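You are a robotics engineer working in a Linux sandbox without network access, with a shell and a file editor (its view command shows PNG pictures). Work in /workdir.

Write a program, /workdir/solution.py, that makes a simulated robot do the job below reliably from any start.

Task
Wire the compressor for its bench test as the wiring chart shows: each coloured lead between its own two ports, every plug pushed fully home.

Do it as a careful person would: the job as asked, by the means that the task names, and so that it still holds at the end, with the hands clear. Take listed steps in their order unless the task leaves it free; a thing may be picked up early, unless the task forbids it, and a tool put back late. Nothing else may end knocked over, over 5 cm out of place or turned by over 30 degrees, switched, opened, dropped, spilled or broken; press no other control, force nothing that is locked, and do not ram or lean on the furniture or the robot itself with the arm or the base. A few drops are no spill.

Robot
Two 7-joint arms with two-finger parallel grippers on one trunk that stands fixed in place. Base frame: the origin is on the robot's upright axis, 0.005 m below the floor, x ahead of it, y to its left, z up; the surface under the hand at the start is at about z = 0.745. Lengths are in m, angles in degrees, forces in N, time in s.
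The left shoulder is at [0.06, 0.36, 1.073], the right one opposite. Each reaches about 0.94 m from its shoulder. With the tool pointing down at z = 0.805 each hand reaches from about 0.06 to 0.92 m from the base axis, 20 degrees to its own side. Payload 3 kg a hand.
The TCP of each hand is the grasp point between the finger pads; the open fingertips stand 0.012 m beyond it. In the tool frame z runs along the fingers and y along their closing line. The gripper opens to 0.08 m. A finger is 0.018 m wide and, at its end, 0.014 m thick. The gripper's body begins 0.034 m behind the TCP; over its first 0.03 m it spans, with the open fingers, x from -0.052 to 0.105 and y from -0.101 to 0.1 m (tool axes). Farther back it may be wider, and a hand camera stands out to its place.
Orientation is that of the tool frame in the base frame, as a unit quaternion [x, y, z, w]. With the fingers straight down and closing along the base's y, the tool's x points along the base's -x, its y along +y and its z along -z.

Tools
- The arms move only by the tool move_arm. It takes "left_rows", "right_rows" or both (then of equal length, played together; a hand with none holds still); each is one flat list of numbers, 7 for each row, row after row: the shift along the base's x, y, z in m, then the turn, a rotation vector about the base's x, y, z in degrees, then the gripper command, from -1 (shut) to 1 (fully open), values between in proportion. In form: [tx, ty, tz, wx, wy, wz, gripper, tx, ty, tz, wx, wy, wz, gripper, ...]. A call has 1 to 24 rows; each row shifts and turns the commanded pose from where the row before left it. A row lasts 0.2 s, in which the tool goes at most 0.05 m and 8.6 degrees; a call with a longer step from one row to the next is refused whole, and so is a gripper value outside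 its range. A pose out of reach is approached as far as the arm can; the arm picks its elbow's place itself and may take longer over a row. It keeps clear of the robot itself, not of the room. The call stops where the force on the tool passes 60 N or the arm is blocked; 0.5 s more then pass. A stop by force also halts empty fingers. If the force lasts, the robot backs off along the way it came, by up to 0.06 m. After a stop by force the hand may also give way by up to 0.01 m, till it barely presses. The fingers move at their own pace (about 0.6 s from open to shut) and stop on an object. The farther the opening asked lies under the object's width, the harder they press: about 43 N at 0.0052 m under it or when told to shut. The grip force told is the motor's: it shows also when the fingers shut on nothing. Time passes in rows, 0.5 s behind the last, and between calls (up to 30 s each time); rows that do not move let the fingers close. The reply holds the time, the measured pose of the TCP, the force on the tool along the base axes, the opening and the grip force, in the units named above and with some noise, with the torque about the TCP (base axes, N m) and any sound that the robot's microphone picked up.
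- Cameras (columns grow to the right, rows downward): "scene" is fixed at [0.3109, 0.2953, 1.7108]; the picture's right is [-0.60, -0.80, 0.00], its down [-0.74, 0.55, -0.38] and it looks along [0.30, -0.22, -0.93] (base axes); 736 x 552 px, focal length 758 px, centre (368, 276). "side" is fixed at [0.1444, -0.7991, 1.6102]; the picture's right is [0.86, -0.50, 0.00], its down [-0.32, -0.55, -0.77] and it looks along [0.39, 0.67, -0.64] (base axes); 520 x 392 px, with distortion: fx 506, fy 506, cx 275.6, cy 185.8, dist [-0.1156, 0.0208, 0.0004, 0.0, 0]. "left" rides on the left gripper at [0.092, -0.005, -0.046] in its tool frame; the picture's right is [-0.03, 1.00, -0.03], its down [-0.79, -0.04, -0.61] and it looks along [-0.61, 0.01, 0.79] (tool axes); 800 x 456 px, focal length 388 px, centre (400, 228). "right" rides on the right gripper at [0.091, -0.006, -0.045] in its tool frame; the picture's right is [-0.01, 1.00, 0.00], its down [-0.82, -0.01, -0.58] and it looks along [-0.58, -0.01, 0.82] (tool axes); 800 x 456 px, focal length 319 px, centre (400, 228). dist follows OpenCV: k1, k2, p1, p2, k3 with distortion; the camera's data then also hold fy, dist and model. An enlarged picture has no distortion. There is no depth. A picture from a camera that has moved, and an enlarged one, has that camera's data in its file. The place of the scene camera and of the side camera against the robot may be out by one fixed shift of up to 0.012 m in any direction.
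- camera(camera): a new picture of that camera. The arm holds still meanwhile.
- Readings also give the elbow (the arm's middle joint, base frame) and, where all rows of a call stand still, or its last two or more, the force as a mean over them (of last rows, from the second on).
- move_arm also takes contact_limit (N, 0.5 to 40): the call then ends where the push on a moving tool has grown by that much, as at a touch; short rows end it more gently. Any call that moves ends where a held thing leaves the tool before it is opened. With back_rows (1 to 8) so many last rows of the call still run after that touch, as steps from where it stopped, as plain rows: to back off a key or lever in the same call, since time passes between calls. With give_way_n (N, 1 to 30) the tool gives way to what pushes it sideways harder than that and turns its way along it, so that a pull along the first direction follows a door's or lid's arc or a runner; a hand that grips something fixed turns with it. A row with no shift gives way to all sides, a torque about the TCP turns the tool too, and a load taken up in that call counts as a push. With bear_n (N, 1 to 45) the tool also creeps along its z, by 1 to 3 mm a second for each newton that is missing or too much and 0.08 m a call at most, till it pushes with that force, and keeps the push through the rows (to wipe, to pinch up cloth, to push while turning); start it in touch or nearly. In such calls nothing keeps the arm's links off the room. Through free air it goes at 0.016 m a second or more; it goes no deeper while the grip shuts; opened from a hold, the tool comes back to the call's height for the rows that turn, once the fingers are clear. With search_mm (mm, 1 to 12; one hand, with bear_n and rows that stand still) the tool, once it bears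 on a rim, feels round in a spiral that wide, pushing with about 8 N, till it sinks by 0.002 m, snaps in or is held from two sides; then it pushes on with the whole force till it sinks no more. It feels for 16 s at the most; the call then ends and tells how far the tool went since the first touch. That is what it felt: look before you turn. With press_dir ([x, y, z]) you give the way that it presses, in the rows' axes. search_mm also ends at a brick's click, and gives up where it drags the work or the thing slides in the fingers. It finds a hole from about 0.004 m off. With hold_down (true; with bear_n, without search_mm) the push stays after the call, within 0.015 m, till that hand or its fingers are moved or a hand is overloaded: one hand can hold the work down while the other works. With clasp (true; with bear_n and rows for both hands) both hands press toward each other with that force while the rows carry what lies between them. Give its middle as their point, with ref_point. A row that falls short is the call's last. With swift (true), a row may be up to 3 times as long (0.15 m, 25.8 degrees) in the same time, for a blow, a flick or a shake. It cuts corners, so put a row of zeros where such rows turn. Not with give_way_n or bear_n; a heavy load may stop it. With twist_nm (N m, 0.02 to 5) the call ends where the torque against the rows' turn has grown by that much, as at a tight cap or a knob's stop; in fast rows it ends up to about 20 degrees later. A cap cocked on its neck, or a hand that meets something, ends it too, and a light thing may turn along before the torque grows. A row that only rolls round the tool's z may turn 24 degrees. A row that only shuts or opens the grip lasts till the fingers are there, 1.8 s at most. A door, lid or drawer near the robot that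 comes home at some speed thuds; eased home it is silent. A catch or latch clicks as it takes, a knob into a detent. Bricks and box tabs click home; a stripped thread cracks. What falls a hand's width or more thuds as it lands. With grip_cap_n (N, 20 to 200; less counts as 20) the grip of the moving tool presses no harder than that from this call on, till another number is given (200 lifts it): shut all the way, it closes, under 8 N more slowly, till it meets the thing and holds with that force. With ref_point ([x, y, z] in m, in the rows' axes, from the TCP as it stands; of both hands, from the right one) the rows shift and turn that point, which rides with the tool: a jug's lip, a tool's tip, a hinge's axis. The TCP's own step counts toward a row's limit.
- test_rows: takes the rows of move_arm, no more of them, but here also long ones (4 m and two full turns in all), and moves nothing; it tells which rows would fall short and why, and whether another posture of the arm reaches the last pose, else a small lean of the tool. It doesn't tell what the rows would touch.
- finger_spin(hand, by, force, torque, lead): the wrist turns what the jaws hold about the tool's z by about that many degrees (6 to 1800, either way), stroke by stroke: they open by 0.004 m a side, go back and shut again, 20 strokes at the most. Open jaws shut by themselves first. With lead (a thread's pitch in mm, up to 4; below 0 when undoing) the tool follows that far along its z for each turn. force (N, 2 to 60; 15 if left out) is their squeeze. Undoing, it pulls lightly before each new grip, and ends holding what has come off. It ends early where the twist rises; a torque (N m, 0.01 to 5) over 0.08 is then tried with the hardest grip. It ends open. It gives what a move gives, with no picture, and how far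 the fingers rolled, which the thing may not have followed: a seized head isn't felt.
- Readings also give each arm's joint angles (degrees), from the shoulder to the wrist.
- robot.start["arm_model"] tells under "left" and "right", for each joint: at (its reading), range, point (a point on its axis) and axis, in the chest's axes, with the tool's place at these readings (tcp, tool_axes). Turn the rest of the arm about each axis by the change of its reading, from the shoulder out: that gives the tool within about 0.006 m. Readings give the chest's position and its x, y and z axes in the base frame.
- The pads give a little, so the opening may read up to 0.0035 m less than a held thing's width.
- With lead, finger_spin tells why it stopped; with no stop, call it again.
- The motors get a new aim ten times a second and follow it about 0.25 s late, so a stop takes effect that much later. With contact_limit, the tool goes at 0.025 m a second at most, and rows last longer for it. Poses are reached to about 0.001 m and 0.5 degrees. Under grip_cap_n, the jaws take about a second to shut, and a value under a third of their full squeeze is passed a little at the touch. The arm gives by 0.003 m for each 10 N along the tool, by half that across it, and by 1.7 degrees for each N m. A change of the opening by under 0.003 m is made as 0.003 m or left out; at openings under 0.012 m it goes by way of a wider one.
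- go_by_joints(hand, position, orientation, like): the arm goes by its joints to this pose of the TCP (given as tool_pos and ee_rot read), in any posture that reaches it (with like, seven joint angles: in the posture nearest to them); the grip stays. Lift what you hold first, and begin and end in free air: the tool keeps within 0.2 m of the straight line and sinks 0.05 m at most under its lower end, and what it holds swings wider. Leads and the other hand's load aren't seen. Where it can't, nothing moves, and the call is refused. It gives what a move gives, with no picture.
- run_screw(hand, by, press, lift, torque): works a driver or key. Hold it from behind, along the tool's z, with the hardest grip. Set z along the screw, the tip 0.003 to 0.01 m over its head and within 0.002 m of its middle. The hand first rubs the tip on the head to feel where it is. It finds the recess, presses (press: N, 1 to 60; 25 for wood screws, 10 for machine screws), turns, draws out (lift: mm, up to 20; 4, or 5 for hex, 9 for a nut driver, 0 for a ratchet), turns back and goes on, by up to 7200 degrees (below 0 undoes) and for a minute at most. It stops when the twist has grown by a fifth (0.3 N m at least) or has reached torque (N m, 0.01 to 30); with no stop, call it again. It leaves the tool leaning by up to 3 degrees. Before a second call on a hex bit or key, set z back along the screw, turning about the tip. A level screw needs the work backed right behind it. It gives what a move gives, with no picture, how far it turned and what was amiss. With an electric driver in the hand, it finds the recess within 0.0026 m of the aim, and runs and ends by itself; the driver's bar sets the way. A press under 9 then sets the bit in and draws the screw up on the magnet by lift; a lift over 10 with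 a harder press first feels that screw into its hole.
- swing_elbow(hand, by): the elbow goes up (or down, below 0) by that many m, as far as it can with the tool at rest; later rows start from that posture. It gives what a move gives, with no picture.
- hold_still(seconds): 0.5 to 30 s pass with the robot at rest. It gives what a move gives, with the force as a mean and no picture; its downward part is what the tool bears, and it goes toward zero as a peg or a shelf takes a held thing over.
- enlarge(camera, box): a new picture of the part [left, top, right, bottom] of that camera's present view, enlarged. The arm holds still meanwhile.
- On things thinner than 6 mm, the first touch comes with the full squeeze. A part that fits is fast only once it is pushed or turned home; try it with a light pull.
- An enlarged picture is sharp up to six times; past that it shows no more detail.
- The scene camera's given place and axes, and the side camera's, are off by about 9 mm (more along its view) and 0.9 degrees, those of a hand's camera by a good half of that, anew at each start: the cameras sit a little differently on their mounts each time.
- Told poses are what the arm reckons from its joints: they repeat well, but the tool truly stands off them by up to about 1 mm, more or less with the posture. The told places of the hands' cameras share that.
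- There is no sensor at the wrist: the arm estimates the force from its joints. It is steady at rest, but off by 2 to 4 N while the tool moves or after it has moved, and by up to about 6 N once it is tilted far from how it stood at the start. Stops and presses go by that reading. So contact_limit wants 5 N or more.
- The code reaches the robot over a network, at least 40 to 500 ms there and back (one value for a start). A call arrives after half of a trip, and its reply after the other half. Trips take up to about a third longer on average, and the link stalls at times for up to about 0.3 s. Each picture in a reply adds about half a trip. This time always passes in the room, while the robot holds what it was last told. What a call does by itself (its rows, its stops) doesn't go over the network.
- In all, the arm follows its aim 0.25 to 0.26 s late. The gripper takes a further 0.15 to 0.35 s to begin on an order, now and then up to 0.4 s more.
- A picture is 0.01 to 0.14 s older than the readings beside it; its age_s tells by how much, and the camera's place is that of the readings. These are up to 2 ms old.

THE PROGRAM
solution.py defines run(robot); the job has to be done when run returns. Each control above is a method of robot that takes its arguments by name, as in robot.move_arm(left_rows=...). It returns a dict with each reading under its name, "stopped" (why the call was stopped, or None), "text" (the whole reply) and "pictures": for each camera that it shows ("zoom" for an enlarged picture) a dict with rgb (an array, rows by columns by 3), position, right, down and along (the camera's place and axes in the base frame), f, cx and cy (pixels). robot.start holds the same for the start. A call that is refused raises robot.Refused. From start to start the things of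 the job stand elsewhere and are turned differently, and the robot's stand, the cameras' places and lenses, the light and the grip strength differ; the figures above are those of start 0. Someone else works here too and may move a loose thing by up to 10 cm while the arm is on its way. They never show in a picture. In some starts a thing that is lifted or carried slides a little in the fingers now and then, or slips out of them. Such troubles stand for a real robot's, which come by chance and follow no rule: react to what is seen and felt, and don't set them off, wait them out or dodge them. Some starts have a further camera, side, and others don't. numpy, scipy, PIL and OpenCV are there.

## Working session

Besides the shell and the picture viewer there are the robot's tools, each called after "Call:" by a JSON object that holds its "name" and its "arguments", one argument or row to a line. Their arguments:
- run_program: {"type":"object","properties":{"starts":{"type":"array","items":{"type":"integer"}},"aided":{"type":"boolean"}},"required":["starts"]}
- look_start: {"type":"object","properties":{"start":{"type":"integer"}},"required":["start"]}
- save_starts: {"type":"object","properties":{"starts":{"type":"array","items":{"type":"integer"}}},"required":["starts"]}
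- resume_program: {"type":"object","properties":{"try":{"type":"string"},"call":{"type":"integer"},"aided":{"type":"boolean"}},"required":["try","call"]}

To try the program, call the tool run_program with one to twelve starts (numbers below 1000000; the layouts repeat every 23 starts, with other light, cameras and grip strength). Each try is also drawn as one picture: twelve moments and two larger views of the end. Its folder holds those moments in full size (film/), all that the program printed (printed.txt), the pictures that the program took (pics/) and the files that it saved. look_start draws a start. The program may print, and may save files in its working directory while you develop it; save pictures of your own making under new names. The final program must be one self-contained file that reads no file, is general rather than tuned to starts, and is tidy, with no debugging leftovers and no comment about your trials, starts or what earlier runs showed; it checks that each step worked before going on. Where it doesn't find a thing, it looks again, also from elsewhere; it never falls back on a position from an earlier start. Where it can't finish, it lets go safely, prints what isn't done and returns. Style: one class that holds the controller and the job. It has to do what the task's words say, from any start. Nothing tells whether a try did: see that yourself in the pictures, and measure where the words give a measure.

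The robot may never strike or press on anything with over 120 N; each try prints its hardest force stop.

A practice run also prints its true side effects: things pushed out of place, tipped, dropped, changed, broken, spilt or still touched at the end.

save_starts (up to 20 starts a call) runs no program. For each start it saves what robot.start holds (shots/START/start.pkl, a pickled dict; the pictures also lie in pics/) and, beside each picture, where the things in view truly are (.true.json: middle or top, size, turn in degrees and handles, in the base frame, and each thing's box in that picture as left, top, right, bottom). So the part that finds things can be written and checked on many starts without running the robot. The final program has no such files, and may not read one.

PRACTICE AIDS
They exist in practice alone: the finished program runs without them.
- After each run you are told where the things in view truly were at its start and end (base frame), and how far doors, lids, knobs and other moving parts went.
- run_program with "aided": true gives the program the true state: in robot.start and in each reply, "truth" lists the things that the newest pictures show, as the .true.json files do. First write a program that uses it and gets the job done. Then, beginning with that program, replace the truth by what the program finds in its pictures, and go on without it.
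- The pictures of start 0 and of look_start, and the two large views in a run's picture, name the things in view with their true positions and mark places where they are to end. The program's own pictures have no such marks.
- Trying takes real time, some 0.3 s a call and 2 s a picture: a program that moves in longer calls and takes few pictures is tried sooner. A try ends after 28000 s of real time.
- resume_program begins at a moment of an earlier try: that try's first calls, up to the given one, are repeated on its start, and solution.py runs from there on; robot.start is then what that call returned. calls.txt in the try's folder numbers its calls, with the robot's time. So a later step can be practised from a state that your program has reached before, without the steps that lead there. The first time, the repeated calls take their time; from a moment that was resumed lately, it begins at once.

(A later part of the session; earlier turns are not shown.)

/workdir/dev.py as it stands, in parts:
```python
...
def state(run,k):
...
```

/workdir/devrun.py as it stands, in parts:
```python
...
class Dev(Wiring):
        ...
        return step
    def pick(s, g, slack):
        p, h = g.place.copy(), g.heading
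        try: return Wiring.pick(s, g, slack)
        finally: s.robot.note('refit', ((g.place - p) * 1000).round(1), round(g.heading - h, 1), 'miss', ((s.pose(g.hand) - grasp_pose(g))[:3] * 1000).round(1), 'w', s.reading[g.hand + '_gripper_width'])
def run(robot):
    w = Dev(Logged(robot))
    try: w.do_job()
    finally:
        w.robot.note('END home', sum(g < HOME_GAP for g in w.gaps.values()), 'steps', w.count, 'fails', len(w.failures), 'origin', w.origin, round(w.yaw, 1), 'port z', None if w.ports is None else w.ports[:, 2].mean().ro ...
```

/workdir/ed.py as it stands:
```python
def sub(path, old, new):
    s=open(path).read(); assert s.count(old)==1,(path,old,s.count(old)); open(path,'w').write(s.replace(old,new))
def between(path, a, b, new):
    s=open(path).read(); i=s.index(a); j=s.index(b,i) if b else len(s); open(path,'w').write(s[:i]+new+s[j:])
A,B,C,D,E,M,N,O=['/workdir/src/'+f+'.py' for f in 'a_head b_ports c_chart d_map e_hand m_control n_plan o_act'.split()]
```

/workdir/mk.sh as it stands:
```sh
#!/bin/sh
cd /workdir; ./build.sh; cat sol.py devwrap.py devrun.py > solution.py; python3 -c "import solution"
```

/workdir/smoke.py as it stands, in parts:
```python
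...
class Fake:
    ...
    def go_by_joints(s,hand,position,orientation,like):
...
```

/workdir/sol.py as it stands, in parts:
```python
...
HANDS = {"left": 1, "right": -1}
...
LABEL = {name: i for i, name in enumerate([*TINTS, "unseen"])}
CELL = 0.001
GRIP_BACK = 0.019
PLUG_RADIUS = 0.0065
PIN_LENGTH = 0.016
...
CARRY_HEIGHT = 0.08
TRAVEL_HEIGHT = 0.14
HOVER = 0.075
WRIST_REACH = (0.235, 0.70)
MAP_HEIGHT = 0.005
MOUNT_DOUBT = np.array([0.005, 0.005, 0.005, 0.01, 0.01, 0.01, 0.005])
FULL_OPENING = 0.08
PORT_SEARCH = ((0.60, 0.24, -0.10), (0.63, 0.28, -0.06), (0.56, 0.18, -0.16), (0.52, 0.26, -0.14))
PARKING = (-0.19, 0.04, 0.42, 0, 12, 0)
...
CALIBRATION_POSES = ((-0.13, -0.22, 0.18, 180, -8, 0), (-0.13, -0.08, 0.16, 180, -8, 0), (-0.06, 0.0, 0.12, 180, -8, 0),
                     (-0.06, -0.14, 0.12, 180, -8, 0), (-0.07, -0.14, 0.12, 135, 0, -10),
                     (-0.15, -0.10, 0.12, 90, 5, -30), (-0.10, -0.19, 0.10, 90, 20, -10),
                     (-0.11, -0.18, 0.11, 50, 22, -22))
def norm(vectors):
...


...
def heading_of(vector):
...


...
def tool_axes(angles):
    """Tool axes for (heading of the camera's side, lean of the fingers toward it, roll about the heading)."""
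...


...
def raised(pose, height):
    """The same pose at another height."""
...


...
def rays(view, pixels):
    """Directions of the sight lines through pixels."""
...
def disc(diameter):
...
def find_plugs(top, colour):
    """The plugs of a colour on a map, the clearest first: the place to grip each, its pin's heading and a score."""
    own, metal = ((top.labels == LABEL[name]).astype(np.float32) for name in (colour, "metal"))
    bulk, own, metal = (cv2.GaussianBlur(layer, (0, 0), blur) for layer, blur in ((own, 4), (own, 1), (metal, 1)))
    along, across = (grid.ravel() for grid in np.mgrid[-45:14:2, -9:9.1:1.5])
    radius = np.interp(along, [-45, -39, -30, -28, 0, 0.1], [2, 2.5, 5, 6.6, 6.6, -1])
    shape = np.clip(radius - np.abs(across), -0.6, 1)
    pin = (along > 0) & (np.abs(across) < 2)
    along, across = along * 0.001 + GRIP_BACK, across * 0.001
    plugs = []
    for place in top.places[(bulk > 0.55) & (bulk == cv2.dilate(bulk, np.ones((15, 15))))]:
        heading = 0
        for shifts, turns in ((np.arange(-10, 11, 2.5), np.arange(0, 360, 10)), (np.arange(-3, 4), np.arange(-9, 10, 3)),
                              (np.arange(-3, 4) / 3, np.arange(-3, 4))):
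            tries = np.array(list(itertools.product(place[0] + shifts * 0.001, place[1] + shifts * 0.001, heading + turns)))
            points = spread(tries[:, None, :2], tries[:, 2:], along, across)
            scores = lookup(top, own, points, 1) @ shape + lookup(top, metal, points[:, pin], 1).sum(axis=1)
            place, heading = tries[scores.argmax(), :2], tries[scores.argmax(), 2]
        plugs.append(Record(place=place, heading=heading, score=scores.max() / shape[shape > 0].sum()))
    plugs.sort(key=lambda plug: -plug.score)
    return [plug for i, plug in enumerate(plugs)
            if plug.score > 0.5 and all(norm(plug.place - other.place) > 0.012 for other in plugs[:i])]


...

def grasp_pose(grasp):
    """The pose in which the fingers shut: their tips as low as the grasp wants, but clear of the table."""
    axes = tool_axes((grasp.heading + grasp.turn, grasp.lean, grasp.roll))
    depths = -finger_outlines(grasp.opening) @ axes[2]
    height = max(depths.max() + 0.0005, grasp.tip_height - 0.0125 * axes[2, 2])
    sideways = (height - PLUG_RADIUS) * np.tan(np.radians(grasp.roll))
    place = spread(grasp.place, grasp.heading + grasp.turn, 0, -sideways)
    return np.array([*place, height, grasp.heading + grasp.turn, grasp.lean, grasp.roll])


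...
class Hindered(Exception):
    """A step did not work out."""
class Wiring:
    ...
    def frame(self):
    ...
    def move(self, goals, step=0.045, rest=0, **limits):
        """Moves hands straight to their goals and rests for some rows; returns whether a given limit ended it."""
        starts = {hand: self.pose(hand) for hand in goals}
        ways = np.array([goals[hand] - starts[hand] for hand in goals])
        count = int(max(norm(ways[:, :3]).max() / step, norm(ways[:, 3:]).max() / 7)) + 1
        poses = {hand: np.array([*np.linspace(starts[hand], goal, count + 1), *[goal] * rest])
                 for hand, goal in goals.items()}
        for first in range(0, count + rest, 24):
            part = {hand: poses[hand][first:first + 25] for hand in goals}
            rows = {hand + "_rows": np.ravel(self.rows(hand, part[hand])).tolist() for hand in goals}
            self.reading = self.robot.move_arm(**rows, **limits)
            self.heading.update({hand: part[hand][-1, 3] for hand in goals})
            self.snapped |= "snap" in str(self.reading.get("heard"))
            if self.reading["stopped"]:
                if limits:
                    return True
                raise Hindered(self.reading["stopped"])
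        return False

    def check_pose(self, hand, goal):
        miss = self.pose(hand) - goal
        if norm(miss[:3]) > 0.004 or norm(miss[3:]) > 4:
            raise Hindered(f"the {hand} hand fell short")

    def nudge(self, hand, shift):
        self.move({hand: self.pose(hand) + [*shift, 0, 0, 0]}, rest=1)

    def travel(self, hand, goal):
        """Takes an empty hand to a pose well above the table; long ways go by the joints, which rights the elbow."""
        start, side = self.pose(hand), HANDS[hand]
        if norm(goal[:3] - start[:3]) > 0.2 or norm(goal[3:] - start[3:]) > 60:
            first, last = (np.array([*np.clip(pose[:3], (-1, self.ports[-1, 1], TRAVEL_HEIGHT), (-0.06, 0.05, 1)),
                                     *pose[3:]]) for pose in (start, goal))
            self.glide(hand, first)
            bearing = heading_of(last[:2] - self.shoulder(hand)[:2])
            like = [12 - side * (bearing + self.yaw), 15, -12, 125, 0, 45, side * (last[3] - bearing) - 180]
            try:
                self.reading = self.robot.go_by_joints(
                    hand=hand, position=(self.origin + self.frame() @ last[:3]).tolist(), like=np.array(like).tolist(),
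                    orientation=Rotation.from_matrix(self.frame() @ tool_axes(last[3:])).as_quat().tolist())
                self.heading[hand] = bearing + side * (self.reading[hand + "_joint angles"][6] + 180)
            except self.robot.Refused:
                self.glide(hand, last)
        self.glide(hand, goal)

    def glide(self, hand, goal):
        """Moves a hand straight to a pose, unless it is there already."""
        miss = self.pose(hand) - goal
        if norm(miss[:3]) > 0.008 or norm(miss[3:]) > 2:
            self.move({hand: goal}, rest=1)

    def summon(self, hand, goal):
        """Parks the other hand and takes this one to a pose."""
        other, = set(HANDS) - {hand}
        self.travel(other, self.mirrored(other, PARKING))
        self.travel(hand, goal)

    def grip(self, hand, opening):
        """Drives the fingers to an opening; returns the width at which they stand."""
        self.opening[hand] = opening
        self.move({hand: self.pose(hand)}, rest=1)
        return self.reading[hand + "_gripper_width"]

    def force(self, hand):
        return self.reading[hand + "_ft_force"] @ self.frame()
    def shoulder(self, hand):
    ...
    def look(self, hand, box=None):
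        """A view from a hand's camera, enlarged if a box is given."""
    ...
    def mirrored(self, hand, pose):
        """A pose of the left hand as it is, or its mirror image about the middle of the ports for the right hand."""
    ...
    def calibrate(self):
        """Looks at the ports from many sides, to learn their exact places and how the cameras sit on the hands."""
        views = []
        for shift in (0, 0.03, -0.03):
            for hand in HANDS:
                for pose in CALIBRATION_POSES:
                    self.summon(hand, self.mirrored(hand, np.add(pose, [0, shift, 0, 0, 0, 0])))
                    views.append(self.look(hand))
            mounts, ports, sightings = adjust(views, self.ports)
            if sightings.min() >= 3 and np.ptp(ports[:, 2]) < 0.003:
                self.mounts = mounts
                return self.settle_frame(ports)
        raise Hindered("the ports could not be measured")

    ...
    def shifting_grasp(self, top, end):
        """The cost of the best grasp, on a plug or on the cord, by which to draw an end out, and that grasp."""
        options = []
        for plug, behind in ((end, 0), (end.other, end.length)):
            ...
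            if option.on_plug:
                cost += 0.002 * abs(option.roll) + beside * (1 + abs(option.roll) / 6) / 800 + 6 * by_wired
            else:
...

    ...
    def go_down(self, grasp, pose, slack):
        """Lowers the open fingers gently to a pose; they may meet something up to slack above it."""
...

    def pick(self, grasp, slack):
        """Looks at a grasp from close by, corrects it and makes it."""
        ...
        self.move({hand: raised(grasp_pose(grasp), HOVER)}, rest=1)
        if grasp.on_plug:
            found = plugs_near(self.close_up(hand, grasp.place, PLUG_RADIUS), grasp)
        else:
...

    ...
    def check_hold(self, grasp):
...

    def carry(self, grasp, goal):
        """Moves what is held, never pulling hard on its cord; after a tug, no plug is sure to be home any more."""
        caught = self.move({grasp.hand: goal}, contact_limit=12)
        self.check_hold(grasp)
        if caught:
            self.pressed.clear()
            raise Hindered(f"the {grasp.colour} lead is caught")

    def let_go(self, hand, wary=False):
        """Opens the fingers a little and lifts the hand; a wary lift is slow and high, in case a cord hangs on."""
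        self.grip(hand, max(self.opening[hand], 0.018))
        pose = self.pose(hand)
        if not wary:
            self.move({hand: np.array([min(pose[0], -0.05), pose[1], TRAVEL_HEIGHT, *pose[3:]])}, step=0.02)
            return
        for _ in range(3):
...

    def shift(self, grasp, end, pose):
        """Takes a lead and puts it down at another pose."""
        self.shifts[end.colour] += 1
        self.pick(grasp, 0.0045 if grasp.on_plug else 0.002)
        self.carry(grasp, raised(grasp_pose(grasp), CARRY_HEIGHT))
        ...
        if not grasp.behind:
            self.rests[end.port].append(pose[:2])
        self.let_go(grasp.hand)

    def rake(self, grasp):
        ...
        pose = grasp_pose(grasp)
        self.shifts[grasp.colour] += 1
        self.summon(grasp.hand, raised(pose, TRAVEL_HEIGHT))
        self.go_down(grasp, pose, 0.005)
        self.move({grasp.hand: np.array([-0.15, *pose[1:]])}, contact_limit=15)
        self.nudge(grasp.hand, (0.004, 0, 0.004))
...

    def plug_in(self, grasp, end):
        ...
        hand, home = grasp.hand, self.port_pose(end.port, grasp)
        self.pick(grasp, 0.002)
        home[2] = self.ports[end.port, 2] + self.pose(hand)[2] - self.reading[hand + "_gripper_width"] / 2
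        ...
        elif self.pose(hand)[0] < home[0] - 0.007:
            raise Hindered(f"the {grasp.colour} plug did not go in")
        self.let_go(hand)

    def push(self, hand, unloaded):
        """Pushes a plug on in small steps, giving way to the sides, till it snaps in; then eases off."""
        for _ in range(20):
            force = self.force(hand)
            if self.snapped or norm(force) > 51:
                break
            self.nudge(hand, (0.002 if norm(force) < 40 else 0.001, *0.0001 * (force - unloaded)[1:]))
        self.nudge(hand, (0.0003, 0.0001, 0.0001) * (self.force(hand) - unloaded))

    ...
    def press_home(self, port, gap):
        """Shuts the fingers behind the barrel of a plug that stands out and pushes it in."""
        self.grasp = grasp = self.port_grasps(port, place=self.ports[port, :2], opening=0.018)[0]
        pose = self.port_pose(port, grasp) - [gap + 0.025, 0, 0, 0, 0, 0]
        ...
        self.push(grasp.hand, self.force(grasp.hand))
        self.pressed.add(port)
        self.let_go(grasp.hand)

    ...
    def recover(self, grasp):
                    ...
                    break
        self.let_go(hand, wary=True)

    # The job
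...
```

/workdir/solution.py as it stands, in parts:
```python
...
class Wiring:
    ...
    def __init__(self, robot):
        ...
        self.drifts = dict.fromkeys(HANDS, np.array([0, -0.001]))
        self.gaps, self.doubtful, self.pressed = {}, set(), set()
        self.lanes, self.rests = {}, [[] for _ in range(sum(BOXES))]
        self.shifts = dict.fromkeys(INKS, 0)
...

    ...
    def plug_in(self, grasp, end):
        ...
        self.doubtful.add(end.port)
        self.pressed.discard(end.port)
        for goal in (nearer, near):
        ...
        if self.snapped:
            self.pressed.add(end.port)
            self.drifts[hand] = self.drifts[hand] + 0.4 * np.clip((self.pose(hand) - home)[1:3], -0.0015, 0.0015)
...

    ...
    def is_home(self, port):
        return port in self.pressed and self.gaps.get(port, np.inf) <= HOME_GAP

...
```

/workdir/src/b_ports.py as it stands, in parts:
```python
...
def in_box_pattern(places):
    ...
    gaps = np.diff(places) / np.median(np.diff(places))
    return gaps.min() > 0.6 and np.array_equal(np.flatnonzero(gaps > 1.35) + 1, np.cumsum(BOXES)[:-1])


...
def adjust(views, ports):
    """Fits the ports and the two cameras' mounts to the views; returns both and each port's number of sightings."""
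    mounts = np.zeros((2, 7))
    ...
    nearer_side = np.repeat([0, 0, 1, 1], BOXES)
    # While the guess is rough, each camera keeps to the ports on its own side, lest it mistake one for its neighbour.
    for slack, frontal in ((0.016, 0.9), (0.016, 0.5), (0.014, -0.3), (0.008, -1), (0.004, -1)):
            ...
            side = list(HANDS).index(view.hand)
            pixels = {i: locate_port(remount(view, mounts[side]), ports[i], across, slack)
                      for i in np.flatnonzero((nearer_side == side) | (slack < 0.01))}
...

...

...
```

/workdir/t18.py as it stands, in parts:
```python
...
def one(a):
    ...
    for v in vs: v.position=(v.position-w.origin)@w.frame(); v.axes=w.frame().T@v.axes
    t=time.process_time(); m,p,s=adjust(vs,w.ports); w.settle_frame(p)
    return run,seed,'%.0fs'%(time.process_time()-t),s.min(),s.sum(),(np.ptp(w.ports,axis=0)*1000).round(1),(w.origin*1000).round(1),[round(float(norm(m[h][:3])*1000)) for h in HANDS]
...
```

View /workdir/v/a.png

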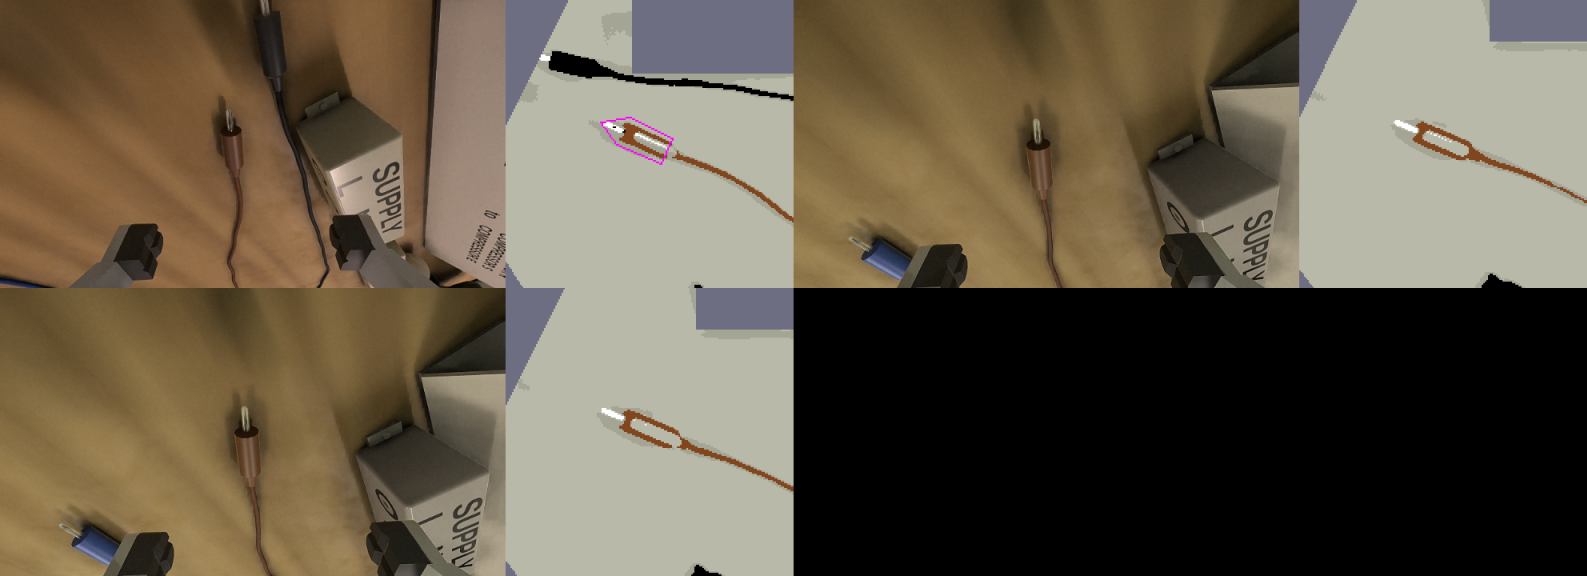

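```bash
cd /workdir && cat > p17.py <<'E'
from ed import *
sub(D,'''    bulk, own, metal = (''','''    own = np.maximum(own, GLARE_WEIGHT * cv2.morphologyEx(own, cv2.MORPH_CLOSE, disc(11)))
    bulk, own, metal = (''')
sub(A,'CELL = 0.001\n','CELL = 0.001\nGLARE_WEIGHT = 0.7\n')
sub(A,'MAP_HEIGHT =','ELBOW_ROOM = 0.15\nSHOULDER_ANGLES = ((12, 15), (0, 15), (25, 15), (25, 30), (45, 30), (60, 30), (80, 30), (-30, 15))\nMAP_HEIGHT =')
sub(E,'def grasp_pose(grasp):','''def arm_state(model, joints):
    """The tool's place and axes, their Jacobian and the elbow's place for joint angles, counted from the chest."""
    turn, shift, points, axes = np.eye(3), np.zeros(3), [], []
    for point, axis, angle in zip(model["point"], model["axis"], joints - model["at"]):
        points.append(turn @ point + shift)
        axes.append(turn @ axis)
        step = cv2.Rodrigues(axes[-1] * np.radians(angle))[0]
        turn, shift = step @ turn, step @ (shift - points[-1]) + points[-1]
    tool = turn @ model["tcp"] + shift
    return Record(joints=joints, tool=tool, axes=turn @ np.transpose(model["tool_axes"]), elbow=points[3],
                  jacobian=np.hstack([np.cross(axes, tool - points), axes]).T)


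def arm_toward(model, arm, tool, axes, steps):
    """The arm's state once it has taken the tool to a place and axes, moving its joints as little as it can."""
    for left in (*range(steps, 0, -1), 1):
        miss = np.append(tool - arm.tool, Rotation.from_matrix(axes @ arm.axes.T).as_rotvec())
        arm = arm_state(model, arm.joints + np.degrees(np.linalg.pinv(arm.jacobian) @ miss / left))
    return arm


def grasp_pose(grasp):''')
between(M,'            self.snapped |=','            if self.reading["stopped"]','''            self.listen()
''')
sub(M,'    def check_pose(','''    def listen(self):
        """Notes a plug snapping in or popping out; a pop away from the ports may have been any plug."""
        heard = str(self.reading.get("heard"))
        self.snapped = (self.snapped or "snap" in heard) and "pop" not in heard
        if "pop" in heard and not self.doubtful:
            self.pressed, self.inspected = set(), False

    def check_pose(''')
between(M,'    def nudge(','    def glide(','''    def nudge(self, hand, shift):
        """Shifts a hand a little; returns whether a force stopped it."""
        return self.move({hand: self.pose(hand) + [*shift, 0, 0, 0]}, rest=1, contact_limit=40)

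    def overhead(self, hand, pose):
        """The nearest pose that is well clear of the table, the boxes, the wall and the arm's own shoulder."""
        low = (self.shoulder(hand)[0] + 0.38, self.ports[-1, 1], TRAVEL_HEIGHT)
        return np.array([*np.clip(pose[:3], low, (-0.06, 0.05, 1)), *pose[3:]])

    def in_base(self, pose):
        """A pose as the tool's place and axes in the base frame."""
        return self.origin + self.frame() @ pose[:3], self.frame() @ tool_axes(pose[3:])

    def posture(self, hand, way):
        """Joint angles from which the arm follows a way with its elbow off the wall and its joints off their ends."""
        model, chest, side = self.robot.start["arm_model"][hand], self.robot.start["chest position"], HANDS[hand]
        poses = np.vstack([way[0], *(np.linspace(a, b, 7)[1:] for a, b in zip(way, way[1:]))])
        aims = [(tool - chest, axes) for tool, axes in map(self.in_base, poses)]
        bearing = heading_of(way[0][:2] - self.shoulder(hand)[:2])
        wall = self.area[1][1] if self.area else self.shoulder("left")[1] + ELBOW_ROOM
        best = np.inf, None
        for inward, forward in SHOULDER_ANGLES:
            rough = inward - side * (bearing + self.yaw), forward, -inward, 125, 0, 45, side * (way[0][3] - bearing) - 180
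            arms = [arm_toward(model, arm_state(model, np.array(rough)), *aims[0], 12)]
            for aim in aims[1:]:
                arms.append(arm_toward(model, arms[-1], *aim, 1))
            elbow = max((arm.elbow + chest - self.origin) @ self.frame()[:, 1] for arm in arms)
            play = min(((arm.joints[:, None] - model["range"]) * (1, -1)).min() for arm in arms)
            cost = max(0, elbow + ELBOW_ROOM - wall) + 0.005 * max(0, 4 - play)
            if cost < best[0]:
                best = cost, arms[0].joints
            if cost == 0:
                break
        return best[1]

    def travel(self, hand, goal, onward=()):
        """Takes an empty hand to a pose above the table, in a posture that suits the poses that are to follow."""
        start, last = self.pose(hand), self.overhead(hand, goal)
        if onward or norm(goal[:3] - start[:3]) > 0.2 or norm(goal[3:] - start[3:]) > 60:
            self.glide(hand, self.overhead(hand, start))
            way, (tool, axes) = [last, goal, *onward], self.in_base(last)
            like = self.posture(hand, [*way, self.overhead(hand, way[-1])])
            try:
                self.reading = self.robot.go_by_joints(hand=hand, position=tool.tolist(), like=like.tolist(),
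                                                       orientation=Rotation.from_matrix(axes).as_quat().tolist())
                self.heading[hand] = (heading_of(last[:2] - self.shoulder(hand)[:2])
                                      + HANDS[hand] * (self.reading[hand + "_joint angles"][6] + 180))
            except self.robot.Refused:
                self.glide(hand, last)
        self.glide(hand, goal)

''')
sub(M,'def summon(self, hand, goal):','def summon(self, hand, goal, onward=()):')
sub(M,'        self.travel(hand, goal)\n','        self.travel(hand, goal, onward)\n')
sub(N,'+ 6 * by_wired','+ min(1, 1200 * by_wired ** 2)')
between(O,'    def pick(','        if grasp.on_plug:\n            found','''    def pick(self, grasp, slack, goal):
        """Looks at a grasp from close by, corrects it and makes it, ready to go on to a goal."""
        hand, pose = grasp.hand, grasp_pose(grasp)
        self.summon(hand, raised(pose, HOVER), [pose, raised(pose, CARRY_HEIGHT), raised(goal, CARRY_HEIGHT), goal])
''')
between(O,'    def carry(','    def shift(','''    def carry(self, grasp, goal):
        """Moves what is held, never pulling hard on its cord."""
        caught = self.move({grasp.hand: goal}, contact_limit=12)
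        self.check_hold(grasp)
        if caught:
            raise Hindered(f"the {grasp.colour} lead is caught")

    def let_go(self, hand, opening):
        """Opens the fingers as far as there is room, lifts them clear and opens them fully."""
        self.grip(hand, opening)
        pose = self.pose(hand)
        self.move({hand: np.array([min(pose[0], -0.035), pose[1], max(pose[2], HOVER), *pose[3:]])}, contact_limit=10)
        self.grip(hand, FULL_OPENING)

''')
sub(O,'self.pick(grasp, 0.0045 if grasp.on_plug else 0.002)','self.pick(grasp, 0.0045 if grasp.on_plug else 0.002, pose)')
sub(O,'''append(pose[:2])
        self.let_go(grasp.hand)''','''append(pose[:2])
        self.let_go(grasp.hand, 0.038)''')
sub(O,'self.summon(grasp.hand, raised(pose, TRAVEL_HEIGHT))\n        self.go_down(grasp, pose, 0.005)\n        self.move({grasp.hand: np.array([-0.15, *pose[1:]])}, contact_limit=15)',
 'self.summon(grasp.hand, raised(pose, TRAVEL_HEIGHT), [pose, goal])\n        self.go_down(grasp, pose, 0.005)\n        self.move({grasp.hand: goal}, contact_limit=15)')
sub(O,'''        self.shifts[grasp.colour] += 1
''','''        goal = np.array([-0.15, *pose[1:]])
        self.shifts[grasp.colour] += 1
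''')
sub(O,'self.pick(grasp, 0.002)','self.pick(grasp, 0.002, home)')
sub(O,'''did not go in")
        self.let_go(hand)''','''did not go in")
        self.let_go(hand, PORT_OPENING)''')
sub(A,'PORT_SEARCH =','PORT_OPENING = 0.018\nPORT_SEARCH =')
sub(O,'opening=0.018)[0]','opening=PORT_OPENING)[0]')
sub(O,'self.summon(grasp.hand, raised(pose, TRAVEL_HEIGHT))\n        self.go_down(grasp, pose, 0.003)','self.summon(grasp.hand, raised(pose, TRAVEL_HEIGHT), [pose])\n        self.go_down(grasp, pose, 0.003)')
sub(O,'''        self.pressed.add(port)
        self.let_go(grasp.hand)''','''        self.pressed.add(port)
        self.let_go(grasp.hand, PORT_OPENING)''')
between(O,'            if self.snapped or norm(force) > 51','        self.nudge(hand, (0.0003','''            shift = 0.002 if norm(force) < 30 else 0.001, *0.0001 * (force - unloaded)[1:]
            if self.snapped or norm(force) > 51 or self.nudge(hand, shift):
                break
''')
sub(O,'''        self.let_go(hand, wary=True)
''','''        self.let_go(hand, max(grasp.opening, PORT_OPENING))
''')
E
python3 p17.py && ./mk.sh && cat > t25.py <<'E'
from dev import *
from sol import *
import time
w,top=state('012_start54',15)
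for h in HANDS:
    m=w.robot.start['arm_model'][h]; a=arm_state(m,np.array(w.robot.start[h+'_joint angles'])); print(a.tool+w.robot.start['chest position'],a.axes.round(2).tolist())
    for way in ([PARKING,PARKING],[CALIBRATION_POSES[0]]*2,[(-.19,.05,.14,90,0,0),(-.19,.08,.02,90,0,0),(-.378,.08,.08,127,0,0),(-.378,.08,.015,127,0,0)],[(-.13,.03,.14,90,20,0),(-.13,.03,.02,90,20,0),(-.02,0,.04,0,20,0)],[(-.12,-.13,.36,180,-25,0)]*2):
        t=time.process_time(); print(h,w.posture(h,[w.mirrored(h,p) for p in way]).round(),'%.2f'%(time.process_time()-t))
E
python3 t25.py; grep go_by runs/012_start54/calls.log | head -5 | cut -c1-140; grep -B8 -A3 'TROUBLE the blue lead is caught' runs/012_start46/calls.log | cut -c1-120 | tail -7
```

```text
[0.3926 0.3623 1.0195] [[-1.0, -0.0, -0.0], [-0.0, 1.0, -0.0], [0.0, -0.0, -1.0]]
left [   0.  -16.    0.  127.   -0.   57. -178.] 0.02
left [ 36.  23. -11. 115.   1.  36.  26.] 0.01
left [ 10.  12. -11. 136.   4.  32. -93.] 0.01
left [ 49.  30. -45. 122.   1.  39. -82.] 0.04
left [ 31.  -1. -13. 124. -15.  34.  29.] 0.01
[ 0.5995 -0.143   1.0466] [[-1.0, -0.0, -0.0], [-0.0, 1.0, -0.0], [0.0, -0.0, -1.0]]
right [  20.  -13.  -12.  124.   -5.   57. -171.] 0.01
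right [ 40.  27. -11. 108.   2.  39.  28.] 0.01
right [ 16.  15. -10. 132.   5.  33. -89.] 0.01
right [ 28.  26. -17. 116. -18.  44. -66.] 0.01
right [ 37.   4. -14. 118. -14.  35.  31.] 0.01
4 8.0 go_by_joints   r n0 p[0.5809, -0.2701, 1.1597] F[-1.2, -0.7, -2.6] w0.0801 q[9, -12, 0, 122, -1, 58, -170] el-0.36 
8 12.4 go_by_joints   l n0 p[0.6303, 0.1004, 0.9198] F[-1.8, 0.4, 3.7] w0.0801 q[34, 21, -9, 115, 0, 36, 27] el0.26 
25 30.9 go_by_joints   l n0 p[0.5618, 0.3588, 1.1602] F[-0.1, -0.7, -0.5] w0.0801 q[9, -17, -8, 127, -3, 58, -175] el0.37 
27 37.3 go_by_joints   r n0 p[0.6342, -0.0484, 0.9199] F[-0.7, 0.4, -0.1] w0.0801 q[38, 25, -10, 109, 1, 38, 26] el-0.24 
44 60.0 go_by_joints   r n0 p[0.5806, -0.2189, 1.1566] F[0.6, -1.2, -2.3] w0.0801 q[18, -16, -2, 132, -11, 38, -157] el-0.37 
## refit [ 0.1 -0.4] 1.0 miss [ 0.1 -1.   0. ] w 0.0138
525 868.3 move_arm {'contact_limit': 12}  r n2 p[0.5508, -0.0693, 0.824] F[0.4, 0.5, -2.6] w0.0139 q[38, 26, -7, 122, 6,
526 871.0 move_arm {'contact_limit': 12}  r n2 p[0.5287, -0.0946, 0.8058] F[9.1, 3.0, -1.3] w0.0146 q[38, 25, -8, 129, 7
## TROUBLE the blue lead is caught
527 871.8 move_arm {'contact_limit': 10}  r n1 p[0.5286, -0.0941, 0.8061] F[8.4, 2.4, -1.1] w0.0146 q[38, 25, -8, 129, 7
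528 873.6 move_arm {'contact_limit': 10}  r n1 p[0.5481, -0.0703, 0.8048] F[0.0, 0.4, -0.8] w0.0138 q[37, 29, -6, 122, 6
529 876.0 move_arm {'contact_limit': 10}  r n1 p[0.5503, -0.0693, 0.7611] F[0.2, 1.8, -0.6] w0.0137 q[36, 35, -5, 120, 7
```

```bash
cd /workdir && cat > p18.py <<'E'
from ed import *
sub(O,'''        self.move({hand: np.array([min(pose[0], -0.035), pose[1], max(pose[2], HOVER), *pose[3:]])}, contact_limit=10)
''','''        pose[0], pose[2] = min(pose[0], -0.035), max(pose[2], HOVER)
        if self.move({hand: pose}, contact_limit=10):
            raise Hindered("the fingers are caught")
''')
sub(O,'for _ in range(20):','for _ in range(26):')
E
python3 p18.py; ./mk.sh; cat > t26.py <<'E'
import t18,sol,sys
from t18 import *
ls=sol.least_squares; lp=sol.locate_port; log=[]
def LP(view,port,across,slack):
    p=lp(view,port,across,slack)
    if not log or log[-1][0]!=view.path: log.append([view.path])
    if p is None: log[-1].append('.')
    else:
        d=rays(view,p); q=view.position+d*(port[0]-view.position[0])/d[0]-port; log[-1].append('%.0f,%.0f'%tuple(q[1:]*1000))
    return p
def LS(f,x,**k):
    r=ls(f,x,**k)
    if LS.n<2: print(' | '.join(' '.join(l[1:]) for l in log)); print('   ',round(r.cost),(r.x[:14]*1000).round(),(r.x[14:].reshape(-1,3)*1000).round().T[2,[0,-1]])
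    LS.n+=1; log.clear(); return r
sol.least_squares=LS; sol.locate_port=LP
for a in (('011_start25',201),('012_start52',708)):
    LS.n=0; print(one(a))
E
python3 t26.py
```

```text
5,1 3,1 3,2 2,1 1,2 | 0,-0 -0,-0 0,0 -0,-0 -0,-0 | -4,-5 -5,-5 -4,-4 . . | 4,-2 2,-2 1,-1 -1,-1 -1,-1 | 8,2 10,3 11,2 14,3 15,3 -14,4 18,3 | -7,-0 -6,-0 -5,-1 -3,0 -3,0 -2,-0 -0,0 | . . . -19,2 14,1 17,1 19,1 | -9,3 -6,3 -3,2 4,3 7,3 10,2 13,2
    570 [  1.   0.   1.  18. -13.  -9.  -4.  -1.  -1.  -1.  -3. -20.  13. -15.] [29. 39.]
0,-0 -0,-0 -0,-0 0,-0 0,-0 | 1,0 1,0 1,0 0,0 0,0 | -0,-0 -0,-1 -0,-1 . . | -0,0 -0,0 -0,0 -0,0 0,0 | -5,13 -2,12 0,12 6,12 8,11 | 0,-0 0,-0 -0,0 7,0 4,0 2,1 2,1 | -0,0 -0,0 -0,0 -3,-1 -10,-1 18,-2 14,-2 | . . . -15,1 10,-0 4,-0 0,-0 | -0,-0 -0,-0 0,-0 3,-0 -0,-0 -1,0 0,0 | . 4,-5 3,-5 -2,-1 -7,0 . 19,1
    694 [-10.   4.   3.  16. -13. -10.  -4.  -2.  -4.  -1.  -4. -24.  16. -17.] [30. 43.]
('011_start25', 201, '6s', np.int64(1), np.int64(75), array([ 33.9, 530.5,  31.6]), array([815.4, 329.2, 736.7]), [16, 13])
-10,-7 -13,-6 . . . | 7,-3 3,-3 2,-3 -3,-3 -6,-2 | -12,-8 . . . 3,-8 | -16,-8 . . 5,-8 -2,-8 | -2,-1 -3,-1 -4,-1 -6,-1 -7,-0 -8,-1 -9,-1 | 11,-1 11,-1 9,-1 8,-1 7,-0 7,-1 6,-1 | . . . . . 18,-4 16,-4 | 13,-2 10,-2 8,-2 2,-1 -1,-1 -3,-2 -6,-2
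    368 [ 3.  4. -7.  1.  1.  0. -1. -4.  3. 15.  2.  3.  3.  4.] [28. 31.]
1,1 -6,-1 . -17,2 . | 16,4 9,2 0,1 -3,6 -5,5 | -2,-1 -15,-2 . . 3,-0 | -6,-1 . . 6,0 -0,-0 | . 4,-13 -10,-15 . . | -5,1 -4,1 -4,1 -2,1 -2,0 -1,1 -1,0 | -1,-0 -0,-0 0,-0 2,-0 2,-0 3,-0 4,-0 | . . . 6,-1 6,-2 6,-1 6,-1 | 0,0 0,0 -0,0 -0,0 0,-0 0,0 -0,0 | 18,-1 18,-1 18,-1 18,-1 18,-1 18,-1 18,-1
    294 [  3.  16.   2.  35.  39.   7.   3.   6. -13.   7.   1.   8.   9.   0.] [35. 30.]
('012_start52', 708, '6s', np.int64(1), np.int64(53), array([ 68.3, 596.8,  34. ]), array([875.6, 299.4, 733.6]), [27, 12])
```

```bash
cd /workdir && cat > p19.py <<'E'
from ed import *
between(B,'    # While the guess is rough','            pixels = {i:','''    # While the guess is rough, each camera uses few views and only its own side, lest it take a port for the next one.
    for slack, count in ((0.014, 2), (0.014, 4), (0.016, 5), (0.014, 7), (0.008, None), (0.004, None)):
        across = (ports[0] - ports[-1]) / norm(ports[0] - ports[-1])
        sightings = []
        for side, view in ((side, view) for side, hand in enumerate(HANDS) for view in views[hand][:count]):
''')
sub(B,'"""Fits the ports and the two cameras\' mounts to the views; returns both and each port\'s number of sightings."""','"""Fits the cameras\' mounts and the ports to each hand\'s views; returns both and how often each port was seen."""')
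sub(M,'''        views = []
        for shift in (0, 0.03, -0.03):
''','''        for shift in (0, -0.04, 0.03):
            views = {hand: [] for hand in HANDS}
''')
sub(M,'views.append(self.look(hand))','views[hand].append(self.look(hand))')
between(A,'CALIBRATION_POSES','                     (-0.15, -0.10','''CALIBRATION_POSES = ((-0.13, -0.08, 0.16, 180, -8, 0), (-0.06, -0.14, 0.12, 180, -8, 0), (-0.06, 0.0, 0.12, 180, -8, 0),
                     (-0.13, -0.22, 0.18, 180, -8, 0), (-0.07, -0.14, 0.12, 135, 0, -10),
''')
sub('t18.py','adjust(vs,w.ports)',"adjust({h:[vs[8*k+i] for i in (1,3,2,0,4,5,6,7)] for k,h in enumerate(HANDS)},w.ports)")
sub(B,'return gaps.min() > 0.6 and np.array_equal(np.flatnonzero(gaps > 1.35) + 1,','return gaps.min() > 0.6 and np.array_equal(np.flatnonzero(gaps > 1.2) + 1,')
E
python3 p19.py; ./mk.sh; OMP_NUM_THREADS=1 OPENBLAS_NUM_THREADS=1 python3 t18.py 0 2 3 4 5 6 7 8 9 > /tmp/o.txt; python3 - <<'E'
import re
ref={}
for l in open('/tmp/o.txt'):
    w=l.split(); 
    if 'pattern' in l: print(l); continue
    v=[float(x) for g in re.findall(r'\[([^\],]*)\]',l) for x in g.split()]
    r=ref.setdefault(w[0],v)
    if max(abs(a-b) for a,b in zip(r,v))>.4 or v[2]>1: print(l.strip())
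print(len(open('/tmp/o.txt').readlines()))
E
```

```text
012_start49 905 no pattern [-38. -39. -88. -38. -47. -42. -42. -96. -43. -43. -42.]

108
```

```bash
cd /workdir && (timeout 280 python3 smoke.py 1 w 2>&1 | tail -3 | cut -c1-200) && (timeout 280 python3 smoke.py 2 2>&1 | tail -2 | cut -c1-200); python3 - <<'E'
import re,glob,numpy as np
for f in sorted(glob.glob('runs/012_*/calls.log')):
    t=open(f).read(); P=re.findall(r'## pushed \d+ \w+ (\S+) (\w+) \[([^\]]*)\]',t)
    print(f[9:16],'searched',t.count('## searched'),'unsnapped',sum(p[1]!='True' for p in P),' '.join(('B' if p[0]!='0' else '')+'%.0f'%float(p[2].split()[0]) for p in P),'| max gap',max(float(x) for x in re.findall(r'## seat \d+ \[\s*(\S+)',t) if float(x)<20))
E
```

```text
    self.pick(grasp, 0.002, home)
    ~~~~~~~~~^^^^^^^^^^^^^^^^^^^^
TypeError: Dev.pick() takes 3 positional arguments but 4 were given
    ~~~~~~~~~^^^^^^^^^^^^^^^^^^^^^^^^^^^^^^^^^^^^^^^^^^^^^^^^^
TypeError: Dev.pick() takes 3 positional arguments but 4 were given
start46 searched 4 unsnapped 0 -0 -1 B3 B5 1 1 -0 1 -0 1 -0 1 | max gap 2.2
start49 searched 0 unsnapped 0 0 0 0 | max gap 1.0
start50 searched 3 unsnapped 0 0 1 1 0 -1 -1 2 1 -0 1 0 -1 | max gap 2.2
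start51 searched 0 unsnapped 0 B1 -1 1 -2 -0 -0 0 B3 -2 0 -0 -1 | max gap 2.2
start52 searched 0 unsnapped 0 -2 -0 B1 -1 -1 1 -1 0 -0 0 -0 -1 | max gap 2.2
start54 searched 1 unsnapped 0 -1 -2 -0 -1 B1 -2 -2 -2 -3 -0 -1 -1 | max gap 2.0
start55 searched 2 unsnapped 1 -0 -3 0 -2 -1 0 -4 0 -1 2 1 -0 | max gap 2.0
start56 searched 3 unsnapped 0 -3 -0 B4 -1 -0 -2 -2 -1 0 -0 -1 0 | max gap 2.0
```

```bash
cd /workdir && sed -i 's/def pick(s, g, slack):/def pick(s, g, *a):/; s/Wiring.pick(s, g, slack)/Wiring.pick(s, g, *a)/' devwrap.py devrun.py && ./mk.sh && (timeout 280 python3 smoke.py 1 w 2>&1 | tail -2 | cut -c1-200) && (timeout 280 python3 smoke.py 2 2>&1 | tail -2 | cut -c1-200); grep -B12 -A26 'pushed.*False' runs/012_start55/calls.log | sed 's/ q\[[^]]*\] el\S*//; s/move_arm *//' | cut -c1-130
```

```text
A step failed and will be tried anew: the fingers are caught
Not done: no plug is home in ports 7, counted from the left.
A step failed and will be tried anew: the fingers are caught
Not done: no plug is home in ports 1, 3, 4, 5, 6, 7, 8, 10, 11, 12, counted from the left.
580 1027.8 l n2 p[0.7498, 0.0246, 0.7757] F[-18.5, 2.8, 3.3] w0.0129 
581 1028.8 l n2 p[0.7499, 0.0246, 0.7757] F[-23.0, 2.8, 4.1] w0.0129 
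582 1029.8 l n2 p[0.7514, 0.0243, 0.7761] F[-24.0, 1.8, 2.8] w0.0129 
583 1030.9 l n2 p[0.7514, 0.0243, 0.7761] F[-28.4, 2.7, 4.0] w0.0129 
584 1031.9 l n2 p[0.7515, 0.0243, 0.7761] F[-34.0, 3.0, 3.7] w0.0129 
585 1032.9 l n2 p[0.7515, 0.0243, 0.7761] F[-40.4, 3.8, 5.4] w0.0129 
586 1033.9 l n2 p[0.7516, 0.0243, 0.7761] F[-43.1, 2.9, 4.2] w0.0129 
587 1035.0 l n2 p[0.7516, 0.0243, 0.7761] F[-46.5, 2.5, 5.0] w0.0129 
588 1036.0 l n2 p[0.7517, 0.0244, 0.7761] F[-45.5, 0.3, 2.9] w0.0129 
589 1037.0 l n2 p[0.7517, 0.0244, 0.7761] F[-48.8, 1.4, 3.4] w0.0129 
590 1038.0 l n2 p[0.7518, 0.0244, 0.7761] F[-51.2, 0.5, 2.6] w0.0129 
591 1039.1 l n2 p[0.7517, 0.0252, 0.7756] F[-2.0, -9.6, -8.9] w0.0129 
## pushed 6 left 0 False [-4.2  0.8  1.3] [-2.4559 -9.4936 -8.9   ]
592 1040.9 l n2 p[0.7518, 0.0252, 0.7756] F[-0.2, -0.2, -0.7] w0.0178 
593 1042.8 l n6 p[0.7286, 0.0295, 0.8803] F[-0.5, -1.1, 0.1] w0.0178 
594 1043.8 l n2 p[0.715, 0.0284, 0.88] F[0.1, 0.3, 1.3] w0.0178 
595 1046.3 go_by_joints   l n0 p[0.5678, 0.3871, 1.1551] F[-0.9, -1.0, -0.8] w0.0178 
596 1047.4 r n2 p[0.5973, -0.2286, 1.1552] F[-2.2, -0.1, 0.4] w0.0799 
597 1049.4 go_by_joints   r n0 p[0.6552, 0.0195, 0.8753] F[-2.3, 1.4, 1.4] w0.0799 
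598 None camera {'camera': 'right'}  
## seat 6 [ 1.2 -1. ] 0.0 0.83
599 1051.9 go_by_joints   r n0 p[0.5971, -0.2293, 1.1557] F[-1.3, 0.7, -0.4] w0.0799 
600 1052.9 r n2 p[0.5991, -0.2693, 1.1548] F[-1.4, 2.1, 0.6] w0.0799 
601 1055.4 go_by_joints   l n0 p[0.7151, 0.0223, 0.875] F[-0.2, -0.8, 0.1] w0.0178 
602 1056.4 l n2 p[0.7298, 0.0235, 0.8751] F[0.8, -1.7, -0.8] w0.0178 
603 1057.8 l n4 p[0.7297, 0.0234, 0.8751] F[1.1, -2.7, -0.6] w0.0178 
604 1058.9 l n2 p[0.7305, 0.0224, 0.8109] F[0.3, -1.1, 0.5] w0.0178 
605 1061.3 {'contact_limit': 8}  l n9 p[0.7291, 0.024, 0.7738] F[0.1, -0.6, 0.0] w0.0178 
606 1062.7 l n2 p[0.7293, 0.0231, 0.774] F[-0.6, -1.3, -0.2] w0.0125 
607 1063.8 l n2 p[0.7293, 0.0231, 0.774] F[-3.8, -1.4, 0.1] w0.0125 
608 1064.8 l n2 p[0.7294, 0.0229, 0.774] F[-10.0, 0.3, 1.6] w0.0125 
609 1065.8 l n2 p[0.7294, 0.0229, 0.7735] F[-15.7, 1.0, 2.5] w0.0125 
610 1066.8 l n2 p[0.7296, 0.023, 0.7733] F[-20.8, 1.1, 2.8] w0.0125 
611 1067.9 l n2 p[0.7297, 0.0228, 0.7728] F[-26.2, 1.3, 3.0] w0.0125 
612 1068.9 l n2 p[0.7298, 0.0228, 0.7728] F[-32.2, 1.3, 3.0] w0.0125 
613 1069.9 l n2 p[0.7317, 0.0228, 0.7724] F[-30.5, -0.6, 0.8] w0.0125 
614 1070.9 l n2 p[0.7334, 0.0228, 0.7726] F[-31.9, -1.0, 1.3] w0.0125 {'heard': 'snap'}
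615 1072.0 l n2 p[0.7333, 0.0234, 0.773] F[-4.5, -5.8, -3.2] w0.0125 
616 1074.0 l n2 p[0.7333, 0.0235, 0.7731] F[0.0, -1.3, -0.3] w0.0175 
```

```bash
cd /workdir && cat > p20.py <<'E'
from ed import *
sub(M,'        self.gaps, self.doubtful, self.pressed = {}, set(), set()\n','        self.gaps, self.doubtful, self.latched, self.tugged = {}, set(), set(), set()\n')
sub(M,'self.pressed, self.inspected = set(), False','self.tugged, self.inspected = set(self.gaps), False')
sub(O,'self.pressed.discard(end.port)','self.latched.discard(end.port)')
sub(O,'self.pressed.add(end.port)','self.latched.add(end.port)')
sub(O,'        self.pressed.add(port)\n','''        self.tugged.discard(port)
        if self.snapped:
            self.latched.add(port)
''')
sub(O,'port in self.pressed and','port in self.latched - self.tugged and')
E
python3 p20.py; sed -i "s/sum(g < HOME_GAP for g in w.gaps.values())/sum(map(w.is_home, range(12)))/" devrun.py; ./mk.sh; grep -n pressed solution.py; timeout 280 python3 smoke.py 3 w 2>&1 | tail -1 | cut -c1-200
```

```text
Not done: no plug is home in ports 7, counted from the left.
```

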